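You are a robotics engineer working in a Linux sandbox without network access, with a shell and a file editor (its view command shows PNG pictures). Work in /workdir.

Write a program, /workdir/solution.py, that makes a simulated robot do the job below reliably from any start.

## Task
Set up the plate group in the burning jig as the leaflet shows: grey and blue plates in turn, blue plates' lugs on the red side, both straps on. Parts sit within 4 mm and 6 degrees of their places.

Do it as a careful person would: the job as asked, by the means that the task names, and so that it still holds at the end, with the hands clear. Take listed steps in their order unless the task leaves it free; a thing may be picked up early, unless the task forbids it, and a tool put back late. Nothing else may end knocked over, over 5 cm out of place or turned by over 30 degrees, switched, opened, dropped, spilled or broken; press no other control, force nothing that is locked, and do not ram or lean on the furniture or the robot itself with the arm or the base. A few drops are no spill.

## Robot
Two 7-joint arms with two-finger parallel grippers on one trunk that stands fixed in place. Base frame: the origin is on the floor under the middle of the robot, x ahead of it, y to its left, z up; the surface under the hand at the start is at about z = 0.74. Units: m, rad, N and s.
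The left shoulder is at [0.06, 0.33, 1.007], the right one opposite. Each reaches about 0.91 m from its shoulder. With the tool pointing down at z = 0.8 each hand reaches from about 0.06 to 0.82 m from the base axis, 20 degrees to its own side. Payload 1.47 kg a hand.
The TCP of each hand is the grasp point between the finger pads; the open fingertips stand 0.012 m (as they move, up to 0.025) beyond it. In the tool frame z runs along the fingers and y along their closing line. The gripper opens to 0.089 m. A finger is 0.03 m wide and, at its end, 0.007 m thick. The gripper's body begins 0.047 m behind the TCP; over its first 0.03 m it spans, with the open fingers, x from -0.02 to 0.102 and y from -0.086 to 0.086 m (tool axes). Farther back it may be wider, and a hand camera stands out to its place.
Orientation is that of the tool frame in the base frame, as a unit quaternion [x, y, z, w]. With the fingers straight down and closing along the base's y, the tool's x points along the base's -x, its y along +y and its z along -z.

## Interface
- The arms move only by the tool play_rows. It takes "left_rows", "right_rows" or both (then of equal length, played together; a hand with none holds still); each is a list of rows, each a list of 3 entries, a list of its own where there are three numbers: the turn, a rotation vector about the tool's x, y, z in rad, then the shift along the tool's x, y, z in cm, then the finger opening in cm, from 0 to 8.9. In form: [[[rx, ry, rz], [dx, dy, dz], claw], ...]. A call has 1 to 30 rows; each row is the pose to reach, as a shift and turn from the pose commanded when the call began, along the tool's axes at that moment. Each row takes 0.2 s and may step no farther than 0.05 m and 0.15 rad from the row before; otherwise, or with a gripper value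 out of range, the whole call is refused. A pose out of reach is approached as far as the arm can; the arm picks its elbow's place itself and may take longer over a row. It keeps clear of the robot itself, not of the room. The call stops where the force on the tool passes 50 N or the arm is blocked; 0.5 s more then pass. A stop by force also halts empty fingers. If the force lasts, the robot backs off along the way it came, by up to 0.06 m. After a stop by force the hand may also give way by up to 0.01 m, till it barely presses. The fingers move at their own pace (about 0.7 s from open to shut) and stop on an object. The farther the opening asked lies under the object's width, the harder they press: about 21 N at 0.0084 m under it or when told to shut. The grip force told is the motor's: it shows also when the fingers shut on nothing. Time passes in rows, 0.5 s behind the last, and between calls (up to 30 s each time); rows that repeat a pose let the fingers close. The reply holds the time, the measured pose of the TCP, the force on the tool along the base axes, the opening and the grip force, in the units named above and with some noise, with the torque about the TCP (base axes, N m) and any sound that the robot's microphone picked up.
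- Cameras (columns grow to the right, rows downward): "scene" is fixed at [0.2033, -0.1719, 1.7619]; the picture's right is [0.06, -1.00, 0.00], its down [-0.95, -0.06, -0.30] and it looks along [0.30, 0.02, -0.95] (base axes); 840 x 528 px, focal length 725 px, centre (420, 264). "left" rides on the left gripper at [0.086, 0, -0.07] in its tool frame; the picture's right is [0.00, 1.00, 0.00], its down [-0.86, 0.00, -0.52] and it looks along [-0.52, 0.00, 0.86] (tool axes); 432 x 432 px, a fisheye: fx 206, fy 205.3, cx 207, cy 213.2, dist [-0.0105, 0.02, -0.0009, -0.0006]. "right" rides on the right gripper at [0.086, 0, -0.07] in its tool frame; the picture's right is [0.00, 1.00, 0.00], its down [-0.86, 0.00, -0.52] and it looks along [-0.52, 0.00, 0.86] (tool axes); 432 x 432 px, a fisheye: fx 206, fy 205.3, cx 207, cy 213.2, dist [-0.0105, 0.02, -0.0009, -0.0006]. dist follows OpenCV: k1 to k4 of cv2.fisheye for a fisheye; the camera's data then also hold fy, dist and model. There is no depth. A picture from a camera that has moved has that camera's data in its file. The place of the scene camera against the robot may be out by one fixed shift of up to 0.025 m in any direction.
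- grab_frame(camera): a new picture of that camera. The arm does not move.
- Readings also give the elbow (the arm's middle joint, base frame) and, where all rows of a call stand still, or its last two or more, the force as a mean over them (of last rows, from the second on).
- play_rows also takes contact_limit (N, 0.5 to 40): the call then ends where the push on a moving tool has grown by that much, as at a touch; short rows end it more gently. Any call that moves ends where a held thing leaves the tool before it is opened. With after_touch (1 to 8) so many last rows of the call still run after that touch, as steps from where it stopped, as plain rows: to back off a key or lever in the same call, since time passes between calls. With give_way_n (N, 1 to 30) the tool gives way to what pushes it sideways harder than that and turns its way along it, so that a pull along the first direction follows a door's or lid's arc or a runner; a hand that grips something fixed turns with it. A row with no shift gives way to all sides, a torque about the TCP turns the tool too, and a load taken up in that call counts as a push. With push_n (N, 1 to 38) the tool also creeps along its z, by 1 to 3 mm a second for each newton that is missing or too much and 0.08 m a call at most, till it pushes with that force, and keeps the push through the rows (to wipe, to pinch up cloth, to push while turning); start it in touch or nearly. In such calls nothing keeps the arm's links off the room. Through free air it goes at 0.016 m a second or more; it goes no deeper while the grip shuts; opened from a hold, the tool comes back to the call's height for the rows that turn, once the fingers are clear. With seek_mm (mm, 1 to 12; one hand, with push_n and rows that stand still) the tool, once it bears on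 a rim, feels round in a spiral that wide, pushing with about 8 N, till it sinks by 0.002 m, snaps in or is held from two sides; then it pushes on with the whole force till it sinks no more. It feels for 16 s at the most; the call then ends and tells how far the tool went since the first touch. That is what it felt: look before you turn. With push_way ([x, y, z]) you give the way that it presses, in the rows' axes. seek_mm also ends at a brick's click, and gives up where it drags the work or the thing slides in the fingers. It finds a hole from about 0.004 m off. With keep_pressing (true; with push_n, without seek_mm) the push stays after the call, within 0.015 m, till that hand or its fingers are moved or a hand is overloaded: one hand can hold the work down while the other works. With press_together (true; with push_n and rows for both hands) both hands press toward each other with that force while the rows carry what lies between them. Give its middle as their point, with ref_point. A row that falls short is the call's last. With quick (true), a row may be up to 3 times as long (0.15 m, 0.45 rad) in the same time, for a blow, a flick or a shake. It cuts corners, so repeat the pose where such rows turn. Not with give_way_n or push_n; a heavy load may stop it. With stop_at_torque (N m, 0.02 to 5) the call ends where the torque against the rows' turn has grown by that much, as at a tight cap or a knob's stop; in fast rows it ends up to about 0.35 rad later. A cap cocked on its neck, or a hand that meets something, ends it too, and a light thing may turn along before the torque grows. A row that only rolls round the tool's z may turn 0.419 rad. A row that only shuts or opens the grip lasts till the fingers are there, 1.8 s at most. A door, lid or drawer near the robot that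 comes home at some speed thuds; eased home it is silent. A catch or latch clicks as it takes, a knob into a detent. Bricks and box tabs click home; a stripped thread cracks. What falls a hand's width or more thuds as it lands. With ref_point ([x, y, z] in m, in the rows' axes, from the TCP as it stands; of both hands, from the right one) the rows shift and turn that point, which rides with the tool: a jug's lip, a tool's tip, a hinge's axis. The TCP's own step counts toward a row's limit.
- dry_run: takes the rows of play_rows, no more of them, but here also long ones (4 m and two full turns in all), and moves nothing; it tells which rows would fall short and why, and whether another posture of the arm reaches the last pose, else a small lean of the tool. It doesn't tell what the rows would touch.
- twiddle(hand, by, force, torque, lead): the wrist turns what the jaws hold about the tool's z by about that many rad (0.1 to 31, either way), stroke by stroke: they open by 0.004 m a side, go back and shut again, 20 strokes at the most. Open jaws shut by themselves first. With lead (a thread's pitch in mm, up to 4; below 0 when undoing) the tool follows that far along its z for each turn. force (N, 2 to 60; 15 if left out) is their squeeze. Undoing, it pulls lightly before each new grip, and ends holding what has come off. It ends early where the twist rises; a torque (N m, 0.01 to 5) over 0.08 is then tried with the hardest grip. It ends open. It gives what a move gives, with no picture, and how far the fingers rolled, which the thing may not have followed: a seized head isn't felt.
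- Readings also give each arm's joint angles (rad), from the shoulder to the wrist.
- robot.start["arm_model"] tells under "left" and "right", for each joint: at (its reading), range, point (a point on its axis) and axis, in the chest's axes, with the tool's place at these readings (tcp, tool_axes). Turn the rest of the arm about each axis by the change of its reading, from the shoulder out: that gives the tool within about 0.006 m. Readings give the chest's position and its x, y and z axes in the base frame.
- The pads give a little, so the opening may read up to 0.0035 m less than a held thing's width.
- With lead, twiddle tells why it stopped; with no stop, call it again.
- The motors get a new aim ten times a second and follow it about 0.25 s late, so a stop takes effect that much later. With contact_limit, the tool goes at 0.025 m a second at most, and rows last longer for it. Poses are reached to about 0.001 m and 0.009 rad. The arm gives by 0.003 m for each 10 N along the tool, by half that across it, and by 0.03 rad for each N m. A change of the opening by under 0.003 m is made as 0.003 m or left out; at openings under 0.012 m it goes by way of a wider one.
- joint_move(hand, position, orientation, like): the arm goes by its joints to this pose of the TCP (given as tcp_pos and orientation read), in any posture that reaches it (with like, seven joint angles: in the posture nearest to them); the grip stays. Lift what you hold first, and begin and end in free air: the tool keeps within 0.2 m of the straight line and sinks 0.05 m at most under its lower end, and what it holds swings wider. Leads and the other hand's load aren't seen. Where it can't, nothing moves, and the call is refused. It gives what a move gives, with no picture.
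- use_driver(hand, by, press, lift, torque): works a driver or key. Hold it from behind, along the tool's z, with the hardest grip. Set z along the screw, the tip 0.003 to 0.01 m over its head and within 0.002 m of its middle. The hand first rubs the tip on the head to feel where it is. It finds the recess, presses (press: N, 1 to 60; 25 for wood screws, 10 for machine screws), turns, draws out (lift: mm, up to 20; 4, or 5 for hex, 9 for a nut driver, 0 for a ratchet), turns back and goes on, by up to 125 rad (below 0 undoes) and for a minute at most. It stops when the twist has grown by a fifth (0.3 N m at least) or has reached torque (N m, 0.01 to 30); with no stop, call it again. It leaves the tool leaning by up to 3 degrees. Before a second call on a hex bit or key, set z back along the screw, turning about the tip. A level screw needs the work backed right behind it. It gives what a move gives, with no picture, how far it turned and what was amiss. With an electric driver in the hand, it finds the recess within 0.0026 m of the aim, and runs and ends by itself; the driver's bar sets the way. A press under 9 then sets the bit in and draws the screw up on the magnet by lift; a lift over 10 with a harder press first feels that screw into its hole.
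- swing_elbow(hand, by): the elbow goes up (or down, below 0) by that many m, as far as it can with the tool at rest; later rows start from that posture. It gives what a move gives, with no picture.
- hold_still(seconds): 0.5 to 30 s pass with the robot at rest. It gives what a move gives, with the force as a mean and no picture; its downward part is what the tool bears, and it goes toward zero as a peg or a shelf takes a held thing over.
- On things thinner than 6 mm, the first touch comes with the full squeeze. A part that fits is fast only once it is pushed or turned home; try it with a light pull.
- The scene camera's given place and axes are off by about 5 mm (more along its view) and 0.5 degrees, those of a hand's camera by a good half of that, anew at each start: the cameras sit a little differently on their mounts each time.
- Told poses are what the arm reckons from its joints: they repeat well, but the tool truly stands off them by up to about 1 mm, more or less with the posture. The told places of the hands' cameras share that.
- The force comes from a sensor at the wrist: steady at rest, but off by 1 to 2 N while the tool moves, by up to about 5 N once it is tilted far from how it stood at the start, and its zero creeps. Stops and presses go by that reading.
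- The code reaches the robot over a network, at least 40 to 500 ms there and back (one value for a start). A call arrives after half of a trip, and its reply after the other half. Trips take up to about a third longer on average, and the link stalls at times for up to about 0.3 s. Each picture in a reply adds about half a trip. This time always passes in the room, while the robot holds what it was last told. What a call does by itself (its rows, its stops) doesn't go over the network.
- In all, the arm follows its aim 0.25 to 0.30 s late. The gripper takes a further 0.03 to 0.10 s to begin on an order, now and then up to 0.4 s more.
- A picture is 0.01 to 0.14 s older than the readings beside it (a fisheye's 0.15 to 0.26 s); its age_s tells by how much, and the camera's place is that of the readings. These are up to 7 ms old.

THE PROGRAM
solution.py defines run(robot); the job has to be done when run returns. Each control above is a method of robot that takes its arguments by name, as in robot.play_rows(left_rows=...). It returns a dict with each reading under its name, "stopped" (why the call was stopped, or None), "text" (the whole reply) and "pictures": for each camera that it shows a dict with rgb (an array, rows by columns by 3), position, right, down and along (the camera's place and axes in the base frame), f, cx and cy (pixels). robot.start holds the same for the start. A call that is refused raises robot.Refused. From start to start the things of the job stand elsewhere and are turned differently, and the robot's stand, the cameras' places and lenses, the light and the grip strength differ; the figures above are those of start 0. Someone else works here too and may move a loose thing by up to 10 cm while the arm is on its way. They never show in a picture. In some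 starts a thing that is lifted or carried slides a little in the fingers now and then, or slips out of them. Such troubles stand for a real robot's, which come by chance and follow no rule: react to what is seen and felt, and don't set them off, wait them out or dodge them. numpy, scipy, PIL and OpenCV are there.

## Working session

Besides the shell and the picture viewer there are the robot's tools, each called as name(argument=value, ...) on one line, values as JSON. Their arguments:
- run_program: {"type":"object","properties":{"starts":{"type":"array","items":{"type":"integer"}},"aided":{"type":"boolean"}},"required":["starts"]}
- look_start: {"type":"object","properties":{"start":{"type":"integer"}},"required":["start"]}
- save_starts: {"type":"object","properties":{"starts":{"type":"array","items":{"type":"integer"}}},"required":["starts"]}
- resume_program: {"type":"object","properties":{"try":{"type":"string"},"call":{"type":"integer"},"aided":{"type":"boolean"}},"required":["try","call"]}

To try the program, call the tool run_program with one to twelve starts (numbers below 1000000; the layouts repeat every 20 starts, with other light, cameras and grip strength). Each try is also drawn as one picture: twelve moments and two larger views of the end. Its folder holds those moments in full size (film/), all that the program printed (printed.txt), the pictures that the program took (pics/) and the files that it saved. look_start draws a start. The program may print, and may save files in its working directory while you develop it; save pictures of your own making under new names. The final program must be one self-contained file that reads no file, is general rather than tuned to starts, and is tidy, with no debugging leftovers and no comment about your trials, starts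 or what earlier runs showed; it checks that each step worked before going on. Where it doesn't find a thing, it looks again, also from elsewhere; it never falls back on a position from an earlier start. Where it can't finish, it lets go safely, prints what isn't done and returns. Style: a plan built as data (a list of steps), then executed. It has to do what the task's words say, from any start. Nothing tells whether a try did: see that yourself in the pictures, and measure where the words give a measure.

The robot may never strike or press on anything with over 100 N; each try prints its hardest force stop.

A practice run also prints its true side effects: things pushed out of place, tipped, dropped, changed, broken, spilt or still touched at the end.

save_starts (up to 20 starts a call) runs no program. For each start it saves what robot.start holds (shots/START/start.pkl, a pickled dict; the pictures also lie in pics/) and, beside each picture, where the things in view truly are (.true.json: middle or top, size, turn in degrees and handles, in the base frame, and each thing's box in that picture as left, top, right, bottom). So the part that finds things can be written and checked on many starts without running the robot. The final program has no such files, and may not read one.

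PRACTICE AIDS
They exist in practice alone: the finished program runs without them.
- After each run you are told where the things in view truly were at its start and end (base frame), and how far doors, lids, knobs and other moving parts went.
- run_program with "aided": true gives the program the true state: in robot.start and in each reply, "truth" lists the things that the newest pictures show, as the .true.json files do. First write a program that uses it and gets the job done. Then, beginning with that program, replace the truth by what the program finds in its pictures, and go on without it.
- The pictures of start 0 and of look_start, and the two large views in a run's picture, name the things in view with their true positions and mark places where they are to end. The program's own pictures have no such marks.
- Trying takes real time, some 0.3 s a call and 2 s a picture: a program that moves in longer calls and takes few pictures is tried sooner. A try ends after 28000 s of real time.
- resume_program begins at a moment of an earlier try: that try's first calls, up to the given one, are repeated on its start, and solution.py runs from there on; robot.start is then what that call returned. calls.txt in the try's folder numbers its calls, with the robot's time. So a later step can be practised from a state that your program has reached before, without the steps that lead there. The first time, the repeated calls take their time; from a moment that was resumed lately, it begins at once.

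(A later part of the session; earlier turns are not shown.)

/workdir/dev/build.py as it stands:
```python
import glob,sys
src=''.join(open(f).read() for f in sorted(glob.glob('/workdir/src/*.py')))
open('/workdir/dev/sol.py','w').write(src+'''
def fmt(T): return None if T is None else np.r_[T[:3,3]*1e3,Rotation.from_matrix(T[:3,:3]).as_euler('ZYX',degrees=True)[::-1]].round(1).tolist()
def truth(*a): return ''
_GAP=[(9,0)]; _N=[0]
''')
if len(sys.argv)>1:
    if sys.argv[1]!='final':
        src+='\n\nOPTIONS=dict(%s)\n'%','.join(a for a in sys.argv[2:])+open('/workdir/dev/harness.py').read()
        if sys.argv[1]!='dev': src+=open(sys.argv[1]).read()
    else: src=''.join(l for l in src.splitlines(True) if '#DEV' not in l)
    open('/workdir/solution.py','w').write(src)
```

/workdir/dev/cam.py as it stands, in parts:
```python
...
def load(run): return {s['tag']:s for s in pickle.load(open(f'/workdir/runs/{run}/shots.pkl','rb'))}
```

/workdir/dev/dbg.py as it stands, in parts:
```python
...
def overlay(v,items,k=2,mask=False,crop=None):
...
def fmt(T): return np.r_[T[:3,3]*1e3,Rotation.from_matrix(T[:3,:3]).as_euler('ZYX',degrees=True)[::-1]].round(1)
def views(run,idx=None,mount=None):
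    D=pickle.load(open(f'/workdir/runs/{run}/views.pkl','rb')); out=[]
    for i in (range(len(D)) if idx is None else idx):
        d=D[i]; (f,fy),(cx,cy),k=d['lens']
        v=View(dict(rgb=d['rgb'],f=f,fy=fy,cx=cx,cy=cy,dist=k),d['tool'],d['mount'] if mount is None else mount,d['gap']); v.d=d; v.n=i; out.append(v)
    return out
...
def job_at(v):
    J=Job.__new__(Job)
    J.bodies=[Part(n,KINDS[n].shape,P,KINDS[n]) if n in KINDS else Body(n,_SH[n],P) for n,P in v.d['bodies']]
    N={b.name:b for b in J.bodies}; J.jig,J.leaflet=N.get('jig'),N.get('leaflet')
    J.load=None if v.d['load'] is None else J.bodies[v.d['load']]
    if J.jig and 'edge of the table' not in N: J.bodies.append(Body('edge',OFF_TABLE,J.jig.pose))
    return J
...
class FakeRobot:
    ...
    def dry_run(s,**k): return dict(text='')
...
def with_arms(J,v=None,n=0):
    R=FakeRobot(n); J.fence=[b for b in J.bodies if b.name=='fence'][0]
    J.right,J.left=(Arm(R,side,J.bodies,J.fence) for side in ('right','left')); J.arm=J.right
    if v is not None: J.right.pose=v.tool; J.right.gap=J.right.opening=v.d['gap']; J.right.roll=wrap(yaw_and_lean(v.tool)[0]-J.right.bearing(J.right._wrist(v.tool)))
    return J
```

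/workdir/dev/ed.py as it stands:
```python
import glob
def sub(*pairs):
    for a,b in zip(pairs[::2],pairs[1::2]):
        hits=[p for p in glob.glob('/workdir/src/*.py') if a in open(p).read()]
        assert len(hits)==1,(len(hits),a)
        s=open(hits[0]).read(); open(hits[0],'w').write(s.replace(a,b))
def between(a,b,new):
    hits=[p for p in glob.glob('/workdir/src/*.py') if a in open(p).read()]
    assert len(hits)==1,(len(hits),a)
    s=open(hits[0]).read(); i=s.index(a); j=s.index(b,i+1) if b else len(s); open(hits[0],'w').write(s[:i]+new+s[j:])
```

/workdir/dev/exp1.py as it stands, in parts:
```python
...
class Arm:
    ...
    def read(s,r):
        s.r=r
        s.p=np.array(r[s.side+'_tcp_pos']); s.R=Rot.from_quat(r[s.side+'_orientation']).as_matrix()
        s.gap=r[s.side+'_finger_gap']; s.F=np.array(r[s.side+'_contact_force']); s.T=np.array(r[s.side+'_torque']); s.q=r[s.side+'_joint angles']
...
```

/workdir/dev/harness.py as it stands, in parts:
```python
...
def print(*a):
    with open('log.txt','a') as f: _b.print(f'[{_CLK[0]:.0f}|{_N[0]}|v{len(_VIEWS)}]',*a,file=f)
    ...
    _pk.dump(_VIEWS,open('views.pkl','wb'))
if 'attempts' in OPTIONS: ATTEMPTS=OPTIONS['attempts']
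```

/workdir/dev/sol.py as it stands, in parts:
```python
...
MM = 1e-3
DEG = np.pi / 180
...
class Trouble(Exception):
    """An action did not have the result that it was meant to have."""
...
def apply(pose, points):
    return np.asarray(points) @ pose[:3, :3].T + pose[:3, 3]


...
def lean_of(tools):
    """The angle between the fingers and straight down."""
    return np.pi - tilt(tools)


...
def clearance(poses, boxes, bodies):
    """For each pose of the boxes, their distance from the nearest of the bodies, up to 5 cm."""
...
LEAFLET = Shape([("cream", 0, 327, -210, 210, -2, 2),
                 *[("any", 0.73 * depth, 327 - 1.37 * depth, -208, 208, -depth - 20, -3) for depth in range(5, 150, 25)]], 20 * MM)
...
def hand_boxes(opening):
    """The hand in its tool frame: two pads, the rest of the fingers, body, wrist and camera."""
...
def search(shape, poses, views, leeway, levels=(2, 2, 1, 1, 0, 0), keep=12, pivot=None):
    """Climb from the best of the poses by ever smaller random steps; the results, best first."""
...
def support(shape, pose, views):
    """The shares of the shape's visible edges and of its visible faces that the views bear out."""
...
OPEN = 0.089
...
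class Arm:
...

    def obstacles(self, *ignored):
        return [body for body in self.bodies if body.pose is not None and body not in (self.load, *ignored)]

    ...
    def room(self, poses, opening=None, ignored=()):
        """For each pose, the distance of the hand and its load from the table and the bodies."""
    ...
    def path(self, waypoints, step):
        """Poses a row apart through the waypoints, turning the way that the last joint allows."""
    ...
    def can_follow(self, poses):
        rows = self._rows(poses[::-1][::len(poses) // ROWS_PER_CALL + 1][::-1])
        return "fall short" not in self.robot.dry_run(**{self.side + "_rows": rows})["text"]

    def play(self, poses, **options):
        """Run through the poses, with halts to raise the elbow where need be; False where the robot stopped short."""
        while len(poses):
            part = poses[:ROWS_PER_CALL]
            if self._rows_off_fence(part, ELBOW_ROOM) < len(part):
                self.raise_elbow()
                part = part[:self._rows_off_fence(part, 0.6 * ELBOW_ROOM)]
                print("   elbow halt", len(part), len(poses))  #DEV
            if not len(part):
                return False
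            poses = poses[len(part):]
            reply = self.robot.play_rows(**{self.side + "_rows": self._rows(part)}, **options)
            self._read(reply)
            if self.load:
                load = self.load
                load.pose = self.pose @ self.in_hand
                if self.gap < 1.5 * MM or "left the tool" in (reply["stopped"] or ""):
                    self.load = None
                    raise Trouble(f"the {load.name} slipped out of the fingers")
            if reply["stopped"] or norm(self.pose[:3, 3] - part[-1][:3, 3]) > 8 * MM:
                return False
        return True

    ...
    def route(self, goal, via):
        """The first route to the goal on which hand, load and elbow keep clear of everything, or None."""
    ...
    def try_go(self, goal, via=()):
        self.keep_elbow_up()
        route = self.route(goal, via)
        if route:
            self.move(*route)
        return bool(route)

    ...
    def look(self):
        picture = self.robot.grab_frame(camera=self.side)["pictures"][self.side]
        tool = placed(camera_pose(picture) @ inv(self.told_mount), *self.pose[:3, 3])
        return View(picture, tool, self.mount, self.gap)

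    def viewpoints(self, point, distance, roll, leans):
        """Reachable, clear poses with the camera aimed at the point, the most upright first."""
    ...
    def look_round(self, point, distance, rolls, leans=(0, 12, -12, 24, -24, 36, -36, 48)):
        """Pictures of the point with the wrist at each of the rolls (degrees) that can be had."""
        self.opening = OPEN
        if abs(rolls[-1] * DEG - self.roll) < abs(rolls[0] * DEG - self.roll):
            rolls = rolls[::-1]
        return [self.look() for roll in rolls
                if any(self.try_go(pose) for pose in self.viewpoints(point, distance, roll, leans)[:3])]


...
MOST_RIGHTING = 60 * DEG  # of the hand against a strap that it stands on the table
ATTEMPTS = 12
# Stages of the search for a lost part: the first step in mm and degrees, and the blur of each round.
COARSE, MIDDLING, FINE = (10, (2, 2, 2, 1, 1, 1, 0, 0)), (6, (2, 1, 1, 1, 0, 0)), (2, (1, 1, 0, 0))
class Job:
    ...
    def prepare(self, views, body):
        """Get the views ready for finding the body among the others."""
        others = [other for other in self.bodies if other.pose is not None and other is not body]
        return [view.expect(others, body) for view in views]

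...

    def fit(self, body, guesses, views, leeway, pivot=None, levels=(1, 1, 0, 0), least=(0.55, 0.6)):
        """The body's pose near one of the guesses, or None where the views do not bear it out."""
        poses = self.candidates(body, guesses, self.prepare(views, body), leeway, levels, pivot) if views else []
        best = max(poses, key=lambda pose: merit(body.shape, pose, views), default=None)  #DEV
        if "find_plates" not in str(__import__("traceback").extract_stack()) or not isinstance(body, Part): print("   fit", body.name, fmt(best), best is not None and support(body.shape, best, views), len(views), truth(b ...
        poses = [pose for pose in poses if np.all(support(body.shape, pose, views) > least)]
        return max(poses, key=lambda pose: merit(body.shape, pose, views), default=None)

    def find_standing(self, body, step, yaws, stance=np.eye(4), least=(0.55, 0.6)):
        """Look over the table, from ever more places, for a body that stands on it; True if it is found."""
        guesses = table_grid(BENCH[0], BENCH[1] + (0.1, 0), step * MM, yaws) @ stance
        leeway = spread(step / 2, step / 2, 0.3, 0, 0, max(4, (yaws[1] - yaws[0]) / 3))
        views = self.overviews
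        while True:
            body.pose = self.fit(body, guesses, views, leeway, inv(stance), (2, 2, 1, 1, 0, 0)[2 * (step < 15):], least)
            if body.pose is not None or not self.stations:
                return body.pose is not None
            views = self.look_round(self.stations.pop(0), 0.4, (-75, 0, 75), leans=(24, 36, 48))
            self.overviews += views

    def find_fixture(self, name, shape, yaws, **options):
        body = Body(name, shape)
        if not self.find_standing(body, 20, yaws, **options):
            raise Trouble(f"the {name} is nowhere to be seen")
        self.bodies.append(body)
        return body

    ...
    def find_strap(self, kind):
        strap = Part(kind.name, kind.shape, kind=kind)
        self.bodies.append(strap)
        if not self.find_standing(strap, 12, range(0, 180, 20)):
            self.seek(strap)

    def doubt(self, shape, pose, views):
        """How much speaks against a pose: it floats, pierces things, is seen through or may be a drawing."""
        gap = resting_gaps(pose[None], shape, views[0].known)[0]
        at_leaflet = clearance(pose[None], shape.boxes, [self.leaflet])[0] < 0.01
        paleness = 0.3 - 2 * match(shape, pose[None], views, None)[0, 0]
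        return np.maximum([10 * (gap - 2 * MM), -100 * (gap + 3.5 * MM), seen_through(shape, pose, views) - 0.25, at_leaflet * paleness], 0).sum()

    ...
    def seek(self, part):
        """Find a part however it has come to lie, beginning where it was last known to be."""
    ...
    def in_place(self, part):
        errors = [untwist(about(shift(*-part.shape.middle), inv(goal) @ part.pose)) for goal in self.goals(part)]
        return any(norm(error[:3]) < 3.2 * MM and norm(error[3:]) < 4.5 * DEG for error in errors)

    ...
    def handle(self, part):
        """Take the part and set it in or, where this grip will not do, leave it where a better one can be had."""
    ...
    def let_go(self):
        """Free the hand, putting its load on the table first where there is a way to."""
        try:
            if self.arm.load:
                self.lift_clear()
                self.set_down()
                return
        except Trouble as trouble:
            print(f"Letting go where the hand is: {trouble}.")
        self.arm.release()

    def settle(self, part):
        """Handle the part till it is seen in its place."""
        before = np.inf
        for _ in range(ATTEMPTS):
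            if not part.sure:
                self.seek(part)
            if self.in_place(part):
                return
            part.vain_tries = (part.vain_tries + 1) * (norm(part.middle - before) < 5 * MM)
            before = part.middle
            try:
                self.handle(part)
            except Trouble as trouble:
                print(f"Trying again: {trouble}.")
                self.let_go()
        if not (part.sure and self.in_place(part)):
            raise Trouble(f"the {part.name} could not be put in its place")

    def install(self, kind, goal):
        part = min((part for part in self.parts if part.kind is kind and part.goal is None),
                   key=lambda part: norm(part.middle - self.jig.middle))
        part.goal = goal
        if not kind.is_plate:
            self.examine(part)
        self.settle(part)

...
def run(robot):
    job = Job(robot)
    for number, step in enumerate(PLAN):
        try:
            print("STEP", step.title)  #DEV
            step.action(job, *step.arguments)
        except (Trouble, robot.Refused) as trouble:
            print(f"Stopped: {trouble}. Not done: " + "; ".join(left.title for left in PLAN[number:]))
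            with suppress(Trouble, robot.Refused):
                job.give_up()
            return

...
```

```bash
cd /workdir && cat > /tmp/e1.py <<'EOF'
from ed import *
sub('''levels=(1, 1, 0, 0), least=(0.55, 0.6)):
        """The body's pose near one of the guesses, or None where the views do not bear it out."""''','''levels=(1, 1, 0, 0), least=(0.55, 0.6), wary=False):
        """The body's pose near one of the guesses, or None where the views do not bear it out."""''',
'''        poses = [pose for pose in poses if np.all(support(body.shape, pose, views) > least)]''',
'''        doubts = [self.doubt(body.shape, pose, views) if wary else 0 for pose in poses]
        poses = [pose for pose, doubt in zip(poses, doubts) if np.all(support(body.shape, pose, views) - doubt > least)]''',
'''    def find_standing(self, body, step, yaws, stance=np.eye(4), least=(0.55, 0.6)):''','''    def find_standing(self, body, step, yaws, stance=np.eye(4), **options):''',
'''inv(stance), (2, 2, 1, 1, 0, 0)[2 * (step < 15):], least)''','''inv(stance), **options)''',
'''self.find_standing(body, 20, yaws, **options)''','''self.find_standing(body, 20, yaws, levels=(2, 2, 1, 1, 0, 0), **options)''',
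'''self.find_standing(strap, 12, range(0, 180, 20))''','''self.find_standing(strap, 12, range(0, 180, 20), least=0.6, wary=True)''',
'''ATTEMPTS = 12
''','''MOST_TRIES, MOST_VAIN_TRIES = 30, 8  # for one part
''')
between('        before = np.inf\n','    def install(','''        before = np.inf
        for _ in range(MOST_TRIES):
            if not part.sure:
                self.seek(part)
            if self.in_place(part):
                return
            part.vain_tries = part.vain_tries + 1 if norm(part.middle - before) < 5 * MM else 0
            before = part.middle
            if part.vain_tries >= MOST_VAIN_TRIES:
                break
            try:
                self.handle(part)
            except Trouble as trouble:
                print(f"Trying again: {trouble}.")
                self.let_go()
        raise Trouble(f"the {part.name} could not be put in its place")

''')
sub('''    def obstacles(self, *ignored):''','''    def _call(self, control, **arguments):
        try:
            return control(**arguments)
        except self.robot.Refused as refusal:
            raise Trouble(f"the robot refused a move of the {self.side} arm ({refusal})") from refusal

    def obstacles(self, *ignored):''',
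'self.robot.dry_run(**{self.side + "_rows": rows})','self._call(self.robot.dry_run, **{self.side + "_rows": rows})',
'self.robot.play_rows(**{self.side','self._call(self.robot.play_rows, **{self.side',
'except (Trouble, robot.Refused) as trouble:','except Trouble as trouble:','suppress(Trouble, robot.Refused)','suppress(Trouble)',
'''        self.opening = OPEN
        if abs(rolls''','''        def arrives(pose):
            try:
                return self.try_go(pose)
            except Trouble:
                return False

        self.opening = OPEN
        if abs(rolls''',
'''        return [self.look() for roll in rolls
                if any(self.try_go(pose) for pose in self.viewpoints(point, distance, roll, leans)[:3])]''',
'''        return [self.look() for roll in rolls if any(map(arrives, self.viewpoints(point, distance, roll, leans)[:3]))]''')
EOF
/tmp/py /tmp/e1.py && sed -i "s/if 'attempts' in OPTIONS: ATTEMPTS=/if 'attempts' in OPTIONS: MOST_TRIES=/" dev/harness.py && python dev/build.py dev drop=0.7 'p=(0.45,0.45,0.1)' && cat > /tmp/t1.py <<'EOF'
from dbg import *
import sol,re
for s in range(100,110):
    run=f'027_start{s}'; L=open(f'runs/{run}/log.txt').read()
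    n=int(re.search(r'v(\d+)\] STEP find the red',L)[1]); m=int(re.search(r'v(\d+)\] STEP measure',L)[1]); k=int(re.search(r'v(\d+)\] STEP find the blue',L)[1])
    e=int(re.search(r'v(\d+)\] STEP put a grey plate in slot 1',L)[1])
    W=views(run,[e]); J=job_at(W[0]); V=views(run,[*range(m),*range(k,n)],W[0].mount); J.overviews=V; J.stations=[]
    S=[p for p in J.parts if not p.kind.is_plate]
    for p in S: p.pose=None
    for p in S:
        ok=J.find_standing(p,12,range(0,180,20),least=.6,wary=True); print(s,ok,ok and J.doubt(p.shape,p.pose,V))
EOF
/tmp/py /tmp/t1.py
```

```text
   fit red strap [707.9, 73.1, 739.7, 0.0, 0.0, 150.5] [0.88 0.3 ] 8 
100 False False
   fit black strap [715.6, 68.6, 740.2, 0.0, 0.0, 150.3] [0.94 0.95] 8 
100 True 0.0
   fit red strap [471.7, 219.1, 739.9, 0.0, 0.0, 21.3] [0.84 0.31] 8 
101 False False
   fit black strap [479.8, 221.9, 740.0, 0.0, 0.0, 21.1] [0.92 0.92] 8 
101 True 0.0
   fit red strap [718.7, -460.7, 740.4, 0.0, 0.0, 86.2] [0.93 0.85] 8 
102 True 0.0
   fit black strap [557.7, 176.5, 739.6, 0.0, 0.0, 51.4] [0.94 0.88] 8 
102 True 0.0
   fit red strap [653.1, -427.0, 740.1, 0.0, 0.0, 23.5] [0.87 0.85] 8 
103 True 0.0
   fit black strap [542.1, 228.2, 740.5, 0.0, 0.0, 109.2] [0.92 0.9 ] 8 
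103 True 0.0
   fit red strap [660.9, -401.7, 740.0, 0.0, 0.0, 0.8] [0.89 0.84] 8 
104 True 0.0
   fit black strap [525.2, 217.1, 740.3, 0.0, 0.0, 138.9] [0.93 0.96] 8 
104 True 0.0
   fit red strap [684.5, -421.5, 740.4, 0.0, 0.0, 15.0] [0.89 0.86] 8 
105 True 0.0
   fit black strap [632.3, 197.2, 739.5, 0.0, 0.0, 129.5] [0.94 0.94] 8 
105 True 0.0
   fit red strap [546.0, -537.9, 740.6, 0.0, 0.0, 145.3] [0.88 0.88] 8 
106 True 0.0
   fit black strap [515.1, 270.7, 740.2, 0.0, 0.0, 155.1] [0.9 0.9] 8 
106 True 0.0
   fit red strap [319.7, 81.4, 739.6, 0.0, 0.0, 65.3] [0.87 0.3 ] 8 
107 False False
   fit black strap [323.6, 89.5, 739.8, 0.0, 0.0, 65.3] [0.94 0.91] 8 
107 True 0.0
   fit red strap [646.7, -484.3, 740.4, 0.0, 0.0, 76.1] [0.91 0.81] 8 
108 True 0.0
   fit black strap [371.2, -49.5, 740.1, 0.0, 0.0, 35.8] [0.95 0.92] 8 
108 True 0.0
   fit red strap [407.2, 153.6, 740.5, 0.0, 0.0, 18.1] [0.83 0.3 ] 8 
109 True 0.0
   fit black strap [415.5, 156.4, 740.2, 0.0, 0.0, 18.1] [0.93 0.74] 8 
109 True 0.0
```

```bash
cd /workdir && sed -i 's/range(100,110)/[109]/; s/ok and J.doubt(p.shape,p.pose,V))/ok and (J.doubt(p.shape,p.pose,V),fmt(p.pose),support(p.shape,p.pose,V),match(p.shape,p.pose[None],V,0).T,clearance(p.pose[None],p.shape.boxes,[J.leaflet])))/' /tmp/t1.py && cat >> /tmp/t1.py <<'EOF'
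p=S[0]; J.prepare(V,p)
cv2.imwrite('/tmp/v1.png',cv2.cvtColor(np.vstack([np.hstack([overlay(v,[(p.shape,p.pose)],crop=(p.middle,300)) for v in V[i:i+4]]) for i in (0,4)]),cv2.COLOR_RGB2BGR))
EOF
/tmp/py /tmp/t1.py
```

```text
   fit red strap [407.2, 153.6, 740.5, 0.0, 0.0, 18.1] [0.83 0.3 ] 8 
109 True (np.float64(0.0), array([853.5, 430.5, 739.9,   0. ,   0. ,   1.5]), array([0.68, 0.8 ]), array([[0.01, 0.02]]), array([0.05]))
   fit black strap [415.5, 156.4, 740.2, 0.0, 0.0, 18.1] [0.93 0.74] 8 
109 True (np.float64(0.0), array([415.5, 156.4, 740.2,   0. ,   0. ,  18.1]), array([0.93, 0.74]), array([[0.12, 0.19]]), array([0.05]))
```

View /tmp/v1.png

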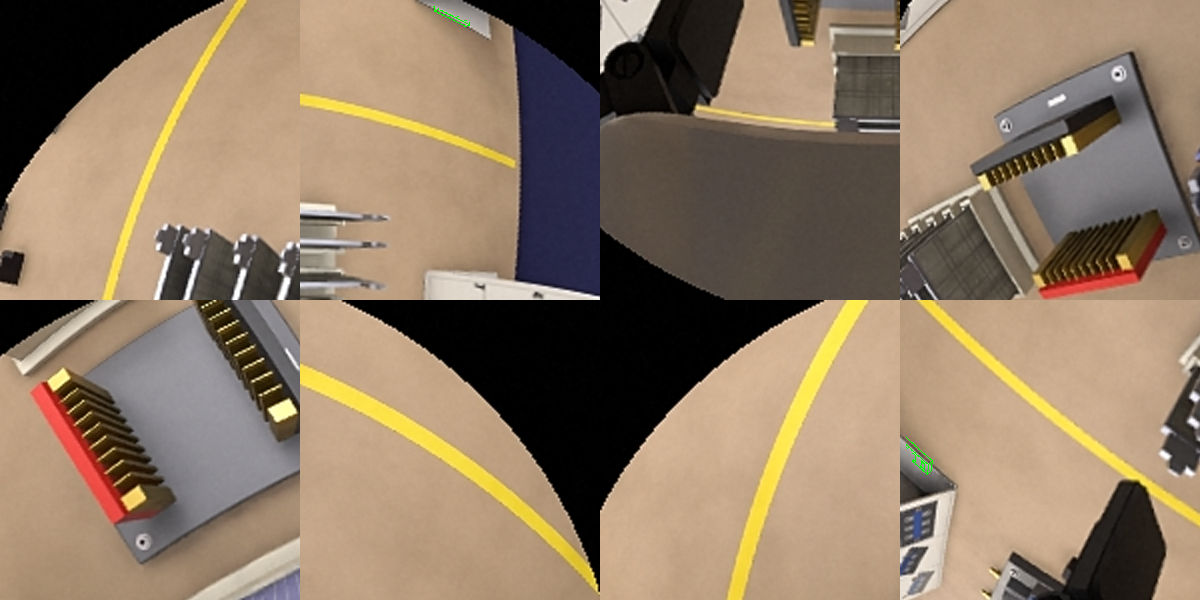

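```bash
cd /workdir && cat > /tmp/t2.py <<'EOF'
import json,glob,pickle,numpy as np
JY={0:(.528,-.16),1:(.528,-.26),2:(.628,-.21),5:(.578,-.16),6:(.528,-.21),9:(.578,-.26),10:(.628,-.31),11:(.528,-.31),12:(.628,-.26),15:(.528,-.11),17:(.578,-.21)}
for a,b in ((3,0),(4,0),(7,0),(13,0),(14,0),(8,1),(18,5),(16,9),(19,9)): JY[a]=JY[b]
seen={}
def add(n,L):
    for t in L:
        if 'plate' not in t['name']:
            c=np.round(np.array(t['centre'][:2])-JY[n%20],2)
            if 'strap' in t['name']: continue
            seen.setdefault((t['name'],tuple(c.tolist()),tuple(t['size']),t['yaw'],t['foot_top_z'][1]),set()).add(n%20)
for n in range(20):
    S={}
    for f in glob.glob(f'shots/{n}/pics/*.true.json'):
        d=json.load(open(f)); L=d if isinstance(d,list) else d.get('things',d); add(n,L)
        for t in L:
            if 'strap' in t['name']: S[t['name'][:3]]=np.round(np.array(t['centre'][:2])-JY[n],2).tolist()
    print(n,S)
for f in glob.glob('runs/02[2-6]*/views.pkl'):
    n=int(f.split('start')[1].split('/')[0])
    for d in pickle.load(open(f,'rb')):
        if d['truth']: add(n,d['truth'])
for k,v in sorted(seen.items()): print(k,sorted(v))
EOF
python /tmp/t2.py
```

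```text
0 {'bla': [0.19, 0.23], 'red': [0.14, -0.39]}
1 {'bla': [-0.05, 0.48], 'red': [-0.01, -0.34]}
2 {'bla': [-0.07, 0.39], 'red': [0.09, -0.25]}
3 {'bla': [0.01, 0.39], 'red': [0.12, -0.27]}
4 {'bla': [-0.0, 0.38], 'red': [0.13, -0.24]}
5 {'bla': [0.06, 0.36], 'red': [0.11, -0.26]}
6 {'bla': [-0.01, 0.48], 'red': [0.02, -0.33]}
7 {'bla': [-0.2, 0.25], 'red': [-0.01, -0.31]}
8 {'bla': [-0.16, 0.21], 'red': [0.12, -0.22]}
9 {'bla': [-0.16, 0.42], 'red': [0.01, -0.39]}
10 {'bla': [-0.06, 0.38], 'red': [-0.16, -0.29]}
11 {'bla': [-0.02, 0.36], 'red': [-0.01, -0.32]}
12 {'bla': [-0.11, 0.41], 'red': [0.11, -0.35]}
13 {'bla': [-0.12, 0.36], 'red': [-0.04, -0.38]}
14 {'bla': [0.05, 0.43], 'red': [-0.09, -0.31]}
15 {'bla': [0.13, 0.36], 'red': [0.01, -0.4]}
16 {'bla': [0.11, 0.33], 'red': [-0.03, -0.37]}
17 {'bla': [-0.12, 0.42], 'red': [-0.15, -0.33]}
18 {'bla': [-0.03, 0.42], 'red': [0.07, -0.4]}
19 {'bla': [0.07, 0.4], 'red': [-0.08, -0.35]}
('burnt insert', (-0.03, 0.66), (0.032, 0.046, 0.04), -90.0, 0.78) [0, 1, 2, 3, 4, 5, 6, 10, 11, 12, 15, 16, 18]
('insert', (-0.03, 0.82), (0.032, 0.046, 0.04), -90.0, 0.8) [0, 1, 2, 3, 4, 5, 6, 10, 11, 12, 15, 16, 18]
('insert', (-0.03, 0.89), (0.032, 0.046, 0.04), -90.0, 0.8) [0, 1, 2, 3, 4, 5, 6, 10, 11, 12, 16, 18]
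('insert', (-0.03, 0.96), (0.032, 0.046, 0.04), -90.0, 0.8) [6]
('insert', (-0.03, 0.97), (0.032, 0.046, 0.04), -90.0, 0.8) [10, 11]
('insert', (0.03, 0.82), (0.032, 0.046, 0.04), 90.0, 0.8) [0, 1, 2, 3, 4, 5, 6, 10, 11, 12, 15, 16, 18]
('insert', (0.03, 0.89), (0.032, 0.046, 0.04), 90.0, 0.8) [1, 4, 6, 11, 16]
('leaflet', (0.22, 0.02), (0.42, 0.193, 0.265), -79.0, 1.005) [10]
('leaflet', (0.23, -0.07), (0.42, 0.193, 0.265), -91.0, 1.005) [0]
('leaflet', (0.23, 0.04), (0.42, 0.193, 0.265), -104.0, 1.005) [3]
('leaflet', (0.23, 0.04), (0.42, 0.193, 0.265), -103.0, 1.005) [3]
('leaflet', (0.24, -0.13), (0.42, 0.193, 0.265), -73.0, 1.005) [1]
('leaflet', (0.24, -0.09), (0.42, 0.193, 0.265), -74.0, 1.005) [1]
('leaflet', (0.24, 0.06), (0.42, 0.193, 0.265), -79.0, 1.005) [14]
('leaflet', (0.26, -0.06), (0.42, 0.193, 0.265), -101.0, 1.005) [2]
('leaflet', (0.28, -0.01), (0.42, 0.193, 0.265), -75.0, 1.005) [6]
('leaflet', (0.28, 0.01), (0.42, 0.193, 0.265), -76.0, 1.005) [11]
('leaflet', (0.29, -0.03), (0.42, 0.193, 0.265), -91.0, 1.005) [12]
('leaflet', (0.29, -0.03), (0.42, 0.193, 0.265), -89.0, 1.005) [18]
('leaflet', (0.29, -0.01), (0.42, 0.193, 0.265), -75.0, 1.005) [6]
('leaflet', (0.29, -0.01), (0.42, 0.193, 0.265), -74.0, 1.005) [6]
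('leaflet', (0.29, 0.11), (0.42, 0.193, 0.265), -81.0, 1.005) [5]
('leaflet', (0.32, 0.01), (0.42, 0.193, 0.265), -84.0, 1.005) [4]
('leaflet', (0.33, -0.07), (0.42, 0.193, 0.265), -92.0, 1.005) [15]
('leaflet', (0.33, 0.01), (0.42, 0.193, 0.265), -84.0, 1.005) [4]
```

```bash
cd /workdir && cat > /tmp/t3.py <<'EOF'
import glob,pickle,numpy as np
for f in sorted(glob.glob('runs/0[12]*/views.pkl')):
    last=None
    for i,d in enumerate(pickle.load(open(f,'rb'))):
        for t in d.get('truth') or []:
            if t['name']=='leaflet':
                c=np.array(t['centre'])
                if last is not None and np.linalg.norm(c-last[0])>.0025: print(f,last,'->',(c,i,d.get('t'),t['yaw']))
                last=(c,i,d.get('t'),t['yaw'])
EOF
python /tmp/t3.py
```

```text
runs/016_start23/views.pkl (array([ 0.759, -0.121,  0.873]), 32, 188.5, -104.0) -> (array([0.809, 0.73 , 0.873]), 33, 204.2, -90.0)
runs/016_start23/views.pkl (array([0.809, 0.73 , 0.873]), 35, 214.0, -90.0) -> (array([ 0.759, -0.121,  0.873]), 36, 224.6, -104.0)
runs/026_start41/views.pkl (array([ 0.77 , -0.348,  0.873]), 24, 169.3, -74.0) -> (array([ 0.769, -0.386,  0.873]), 25, 174.7, -73.0)
runs/026_start44/views.pkl (array([ 0.853, -0.151,  0.873]), 163, 1312.7, -84.0) -> (array([ 0.856, -0.151,  0.873]), 164, 1336.2, -84.0)
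runs/026_start46/views.pkl (array([ 0.814, -0.222,  0.873]), 130, 759.6, -75.0) -> (array([ 0.821, -0.22 ,  0.873]), 131, 780.7, -74.0)
```

```bash
cd /workdir && awk -F'[[|]' '$2>735 && $2<800' runs/026_start46/log.txt | cut -c1-170; cat > /tmp/t3.py <<'EOF'
from dbg import *
V=views('026_start41',[23,24,25,26]); J=with_arms(job_at(V[1]),V[1]); A=J.right
print(fmt(J.leaflet.pose),apply(J.leaflet.pose,LEAFLET.middle))
for v in V: print(v.d['call'],v.d['t'],fmt(v.tool),round(lean_of(v.tool)/DEG),A.room(v.tool[None],OPEN),clearance(v.tool[None],hand_boxes(OPEN),[J.leaflet]))
for v in V: v.known=[]
cv2.imwrite('/tmp/v1.png',cv2.cvtColor(np.hstack([overlay(v,[(LEAFLET,J.leaflet.pose)],k=1) for v in V]),cv2.COLOR_RGB2BGR))
EOF
/tmp/py /tmp/t3.py; sed -n 86,96p runs/026_start41/calls.txt | cut -c1-200
```

```text
[747|532|v128]    seek grey plate [739.0, -223.9, 787.8, 89.1, -64.4, 15.6] [0.7  0.96] TRUE [-227.4  115.6   29.7] y0 t0
[760|541|v131]    examine grey plate [766.5, -330.6, 785.1, 90.6, 63.3, -164.7] [0.71 0.92] 3 TRUE [-220.2   90.9   33.2] y0 t0
[775|545|v131]    dragged [-0.05 -0.09] [ 0.1 -0.1  0.2]
[788|555|v134]    seek grey plate [698.4, -48.1, 798.0, -109.6, -64.6, -1.6] [0.69 0.96] TRUE [-217.7   17.6   27.7] y0 t2
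[ 682.6 -382.5  740.5    0.   -54.    15.5] [ 0.78 -0.36  0.87]
86 163.8 [ 496.4 -167.4  939.   179.7    0.   125.7] 0 [0.04] [0.05]
89 169.3 [ 688.6 -144.   951.9  168.8    4.3  125.2] 12 [0.03] [0.03]
92 174.7 [ 678.1 -158.2  948.6 -180.   -24.2   15.3] 24 [0.05] [0.05]
95 179.6 [ 667.6 -171.3  942.4 -157.5    7.6  -92.8] 24 [0.05] [0.05]
86 164.2 s grab_frame
87 167.0 s dry_run
88 169.3 s play_rows
89 169.7 s grab_frame
90 170.3 s dry_run
91 174.7 s play_rows
92 175.1 s grab_frame
93 175.7 s dry_run
94 179.6 s play_rows
95 180.0 s grab_frame
96 182.2 s dry_run
```

View /tmp/v1.png

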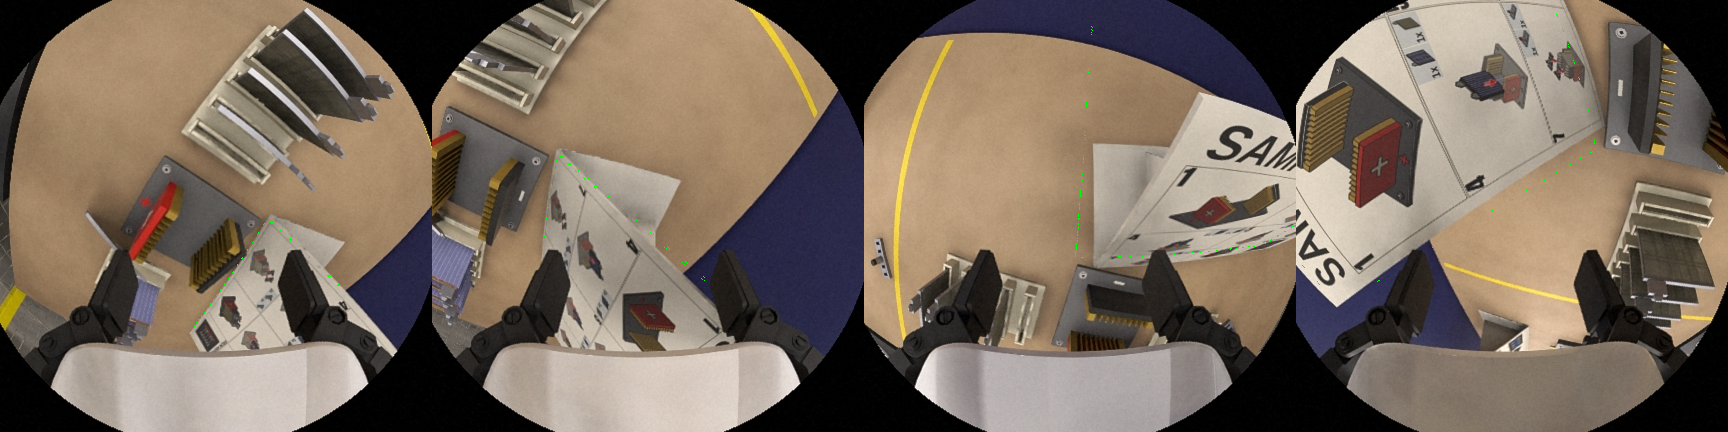

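```bash
cd /workdir && cat > /tmp/t3.py <<'EOF'
from dbg import *
V=views('026_start41',[24,25]); J=with_arms(job_at(V[0]),V[0],1); A=J.right
A._rows_off_fence=lambda p,r:len(p)
r=A.route(V[1].tool,()); print([fmt(p) for p in r])
P=A.path(r,.035); B=hand_boxes(OPEN)
for p in P: print(fmt(p),np.array([clearance(p[None],B[i:i+1],[J.leaflet])[0] for i in range(len(B))])*1e3)
EOF
/tmp/py /tmp/t3.py; grep -c . runs/026_start41/calls.txt; ls runs/026_start41 runs/026_start41/film; grep -n "not where\|missed\|met some" runs/026_start41/log.txt
```

```text
[array([ 678.1, -158.2,  948.6, -180. ,  -24.2,   15.3])]
[ 687.9 -144.9  951.7  167.6    3.1  118.4] [50.   22.23 50.   27.9  50.   27.56 50.   50.   50.   50.  ]
[ 687.3 -145.8  951.5  166.6    1.6  111.6] [50.   23.73 50.   25.53 50.   28.63 50.   50.   50.   50.  ]
[ 686.6 -146.7  951.3  165.7    0.   104.9] [50.   25.72 50.   27.27 50.   31.35 50.   50.   50.   50.  ]
[ 686.  -147.5  951.1  165.    -1.8   98.3] [50.   27.53 50.   29.17 50.   33.62 50.   50.   50.   50.  ]
[ 685.3 -148.4  950.9  164.6   -3.8   91.6] [50.   28.6  50.   30.25 50.   34.8  50.   50.   50.   50.  ]
[ 684.7 -149.3  950.7  164.4   -5.8   85. ] [50.   28.92 50.   30.75 50.   35.87 50.   50.   50.   50.  ]
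[ 684.  -150.2  950.5  164.5   -8.    78.4] [50.   29.11 50.   32.99 50.   38.99 50.   50.   50.   50.  ]
[ 683.4 -151.1  950.2  164.9  -10.2   71.8] [50.   31.17 50.   35.66 50.   42.78 50.   50.   50.   50.  ]
[ 682.7 -152.   950.   165.7  -12.4   65.1] [50.   33.62 50.   38.71 50.   47.16 50.   50.   50.   50.  ]
[ 682.  -152.9  949.8  166.7  -14.6   58.4] [50.   36.42 50.   42.11 50.   50.   50.   50.   50.   50.  ]
[ 681.4 -153.8  949.6  168.1  -16.7   51.5] [50.   39.52 50.   45.77 50.   50.   50.   50.   50.   50.  ]
[ 680.7 -154.6  949.4  169.8  -18.7   44.6] [50.   42.86 50.   49.66 50.   50.   50.   50.   50.   50.  ]
[ 680.1 -155.5  949.2  171.9  -20.5   37.5] [50.   46.39 50.   50.   50.   50.   50.   50.   50.   50.  ]
[ 679.4 -156.4  949.   174.3  -22.    30.2] [50. 50. 50. 50. 50. 50. 50. 50. 50. 50.]
[ 678.8 -157.3  948.8  177.   -23.3   22.8] [50. 50. 50. 50. 50. 50. 50. 50. 50. 50.]
[ 678.1 -158.2  948.6 -180.   -24.2   15.3] [50. 50. 50. 50. 50. 50. 50. 50. 50. 50.]
630
runs/026_start41:
calls.txt
film
film.png
log.txt
pics
printed.txt
solution.py
views.pkl

runs/026_start41/film:
00_0s.png
01_41s.png
02_107s.png
03_154s.png
04_222s.png
05_318s.png
06_392s.png
07_544s.png
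08_755s.png
09_932s.png
10_1093s.png
11_1246s.png
```

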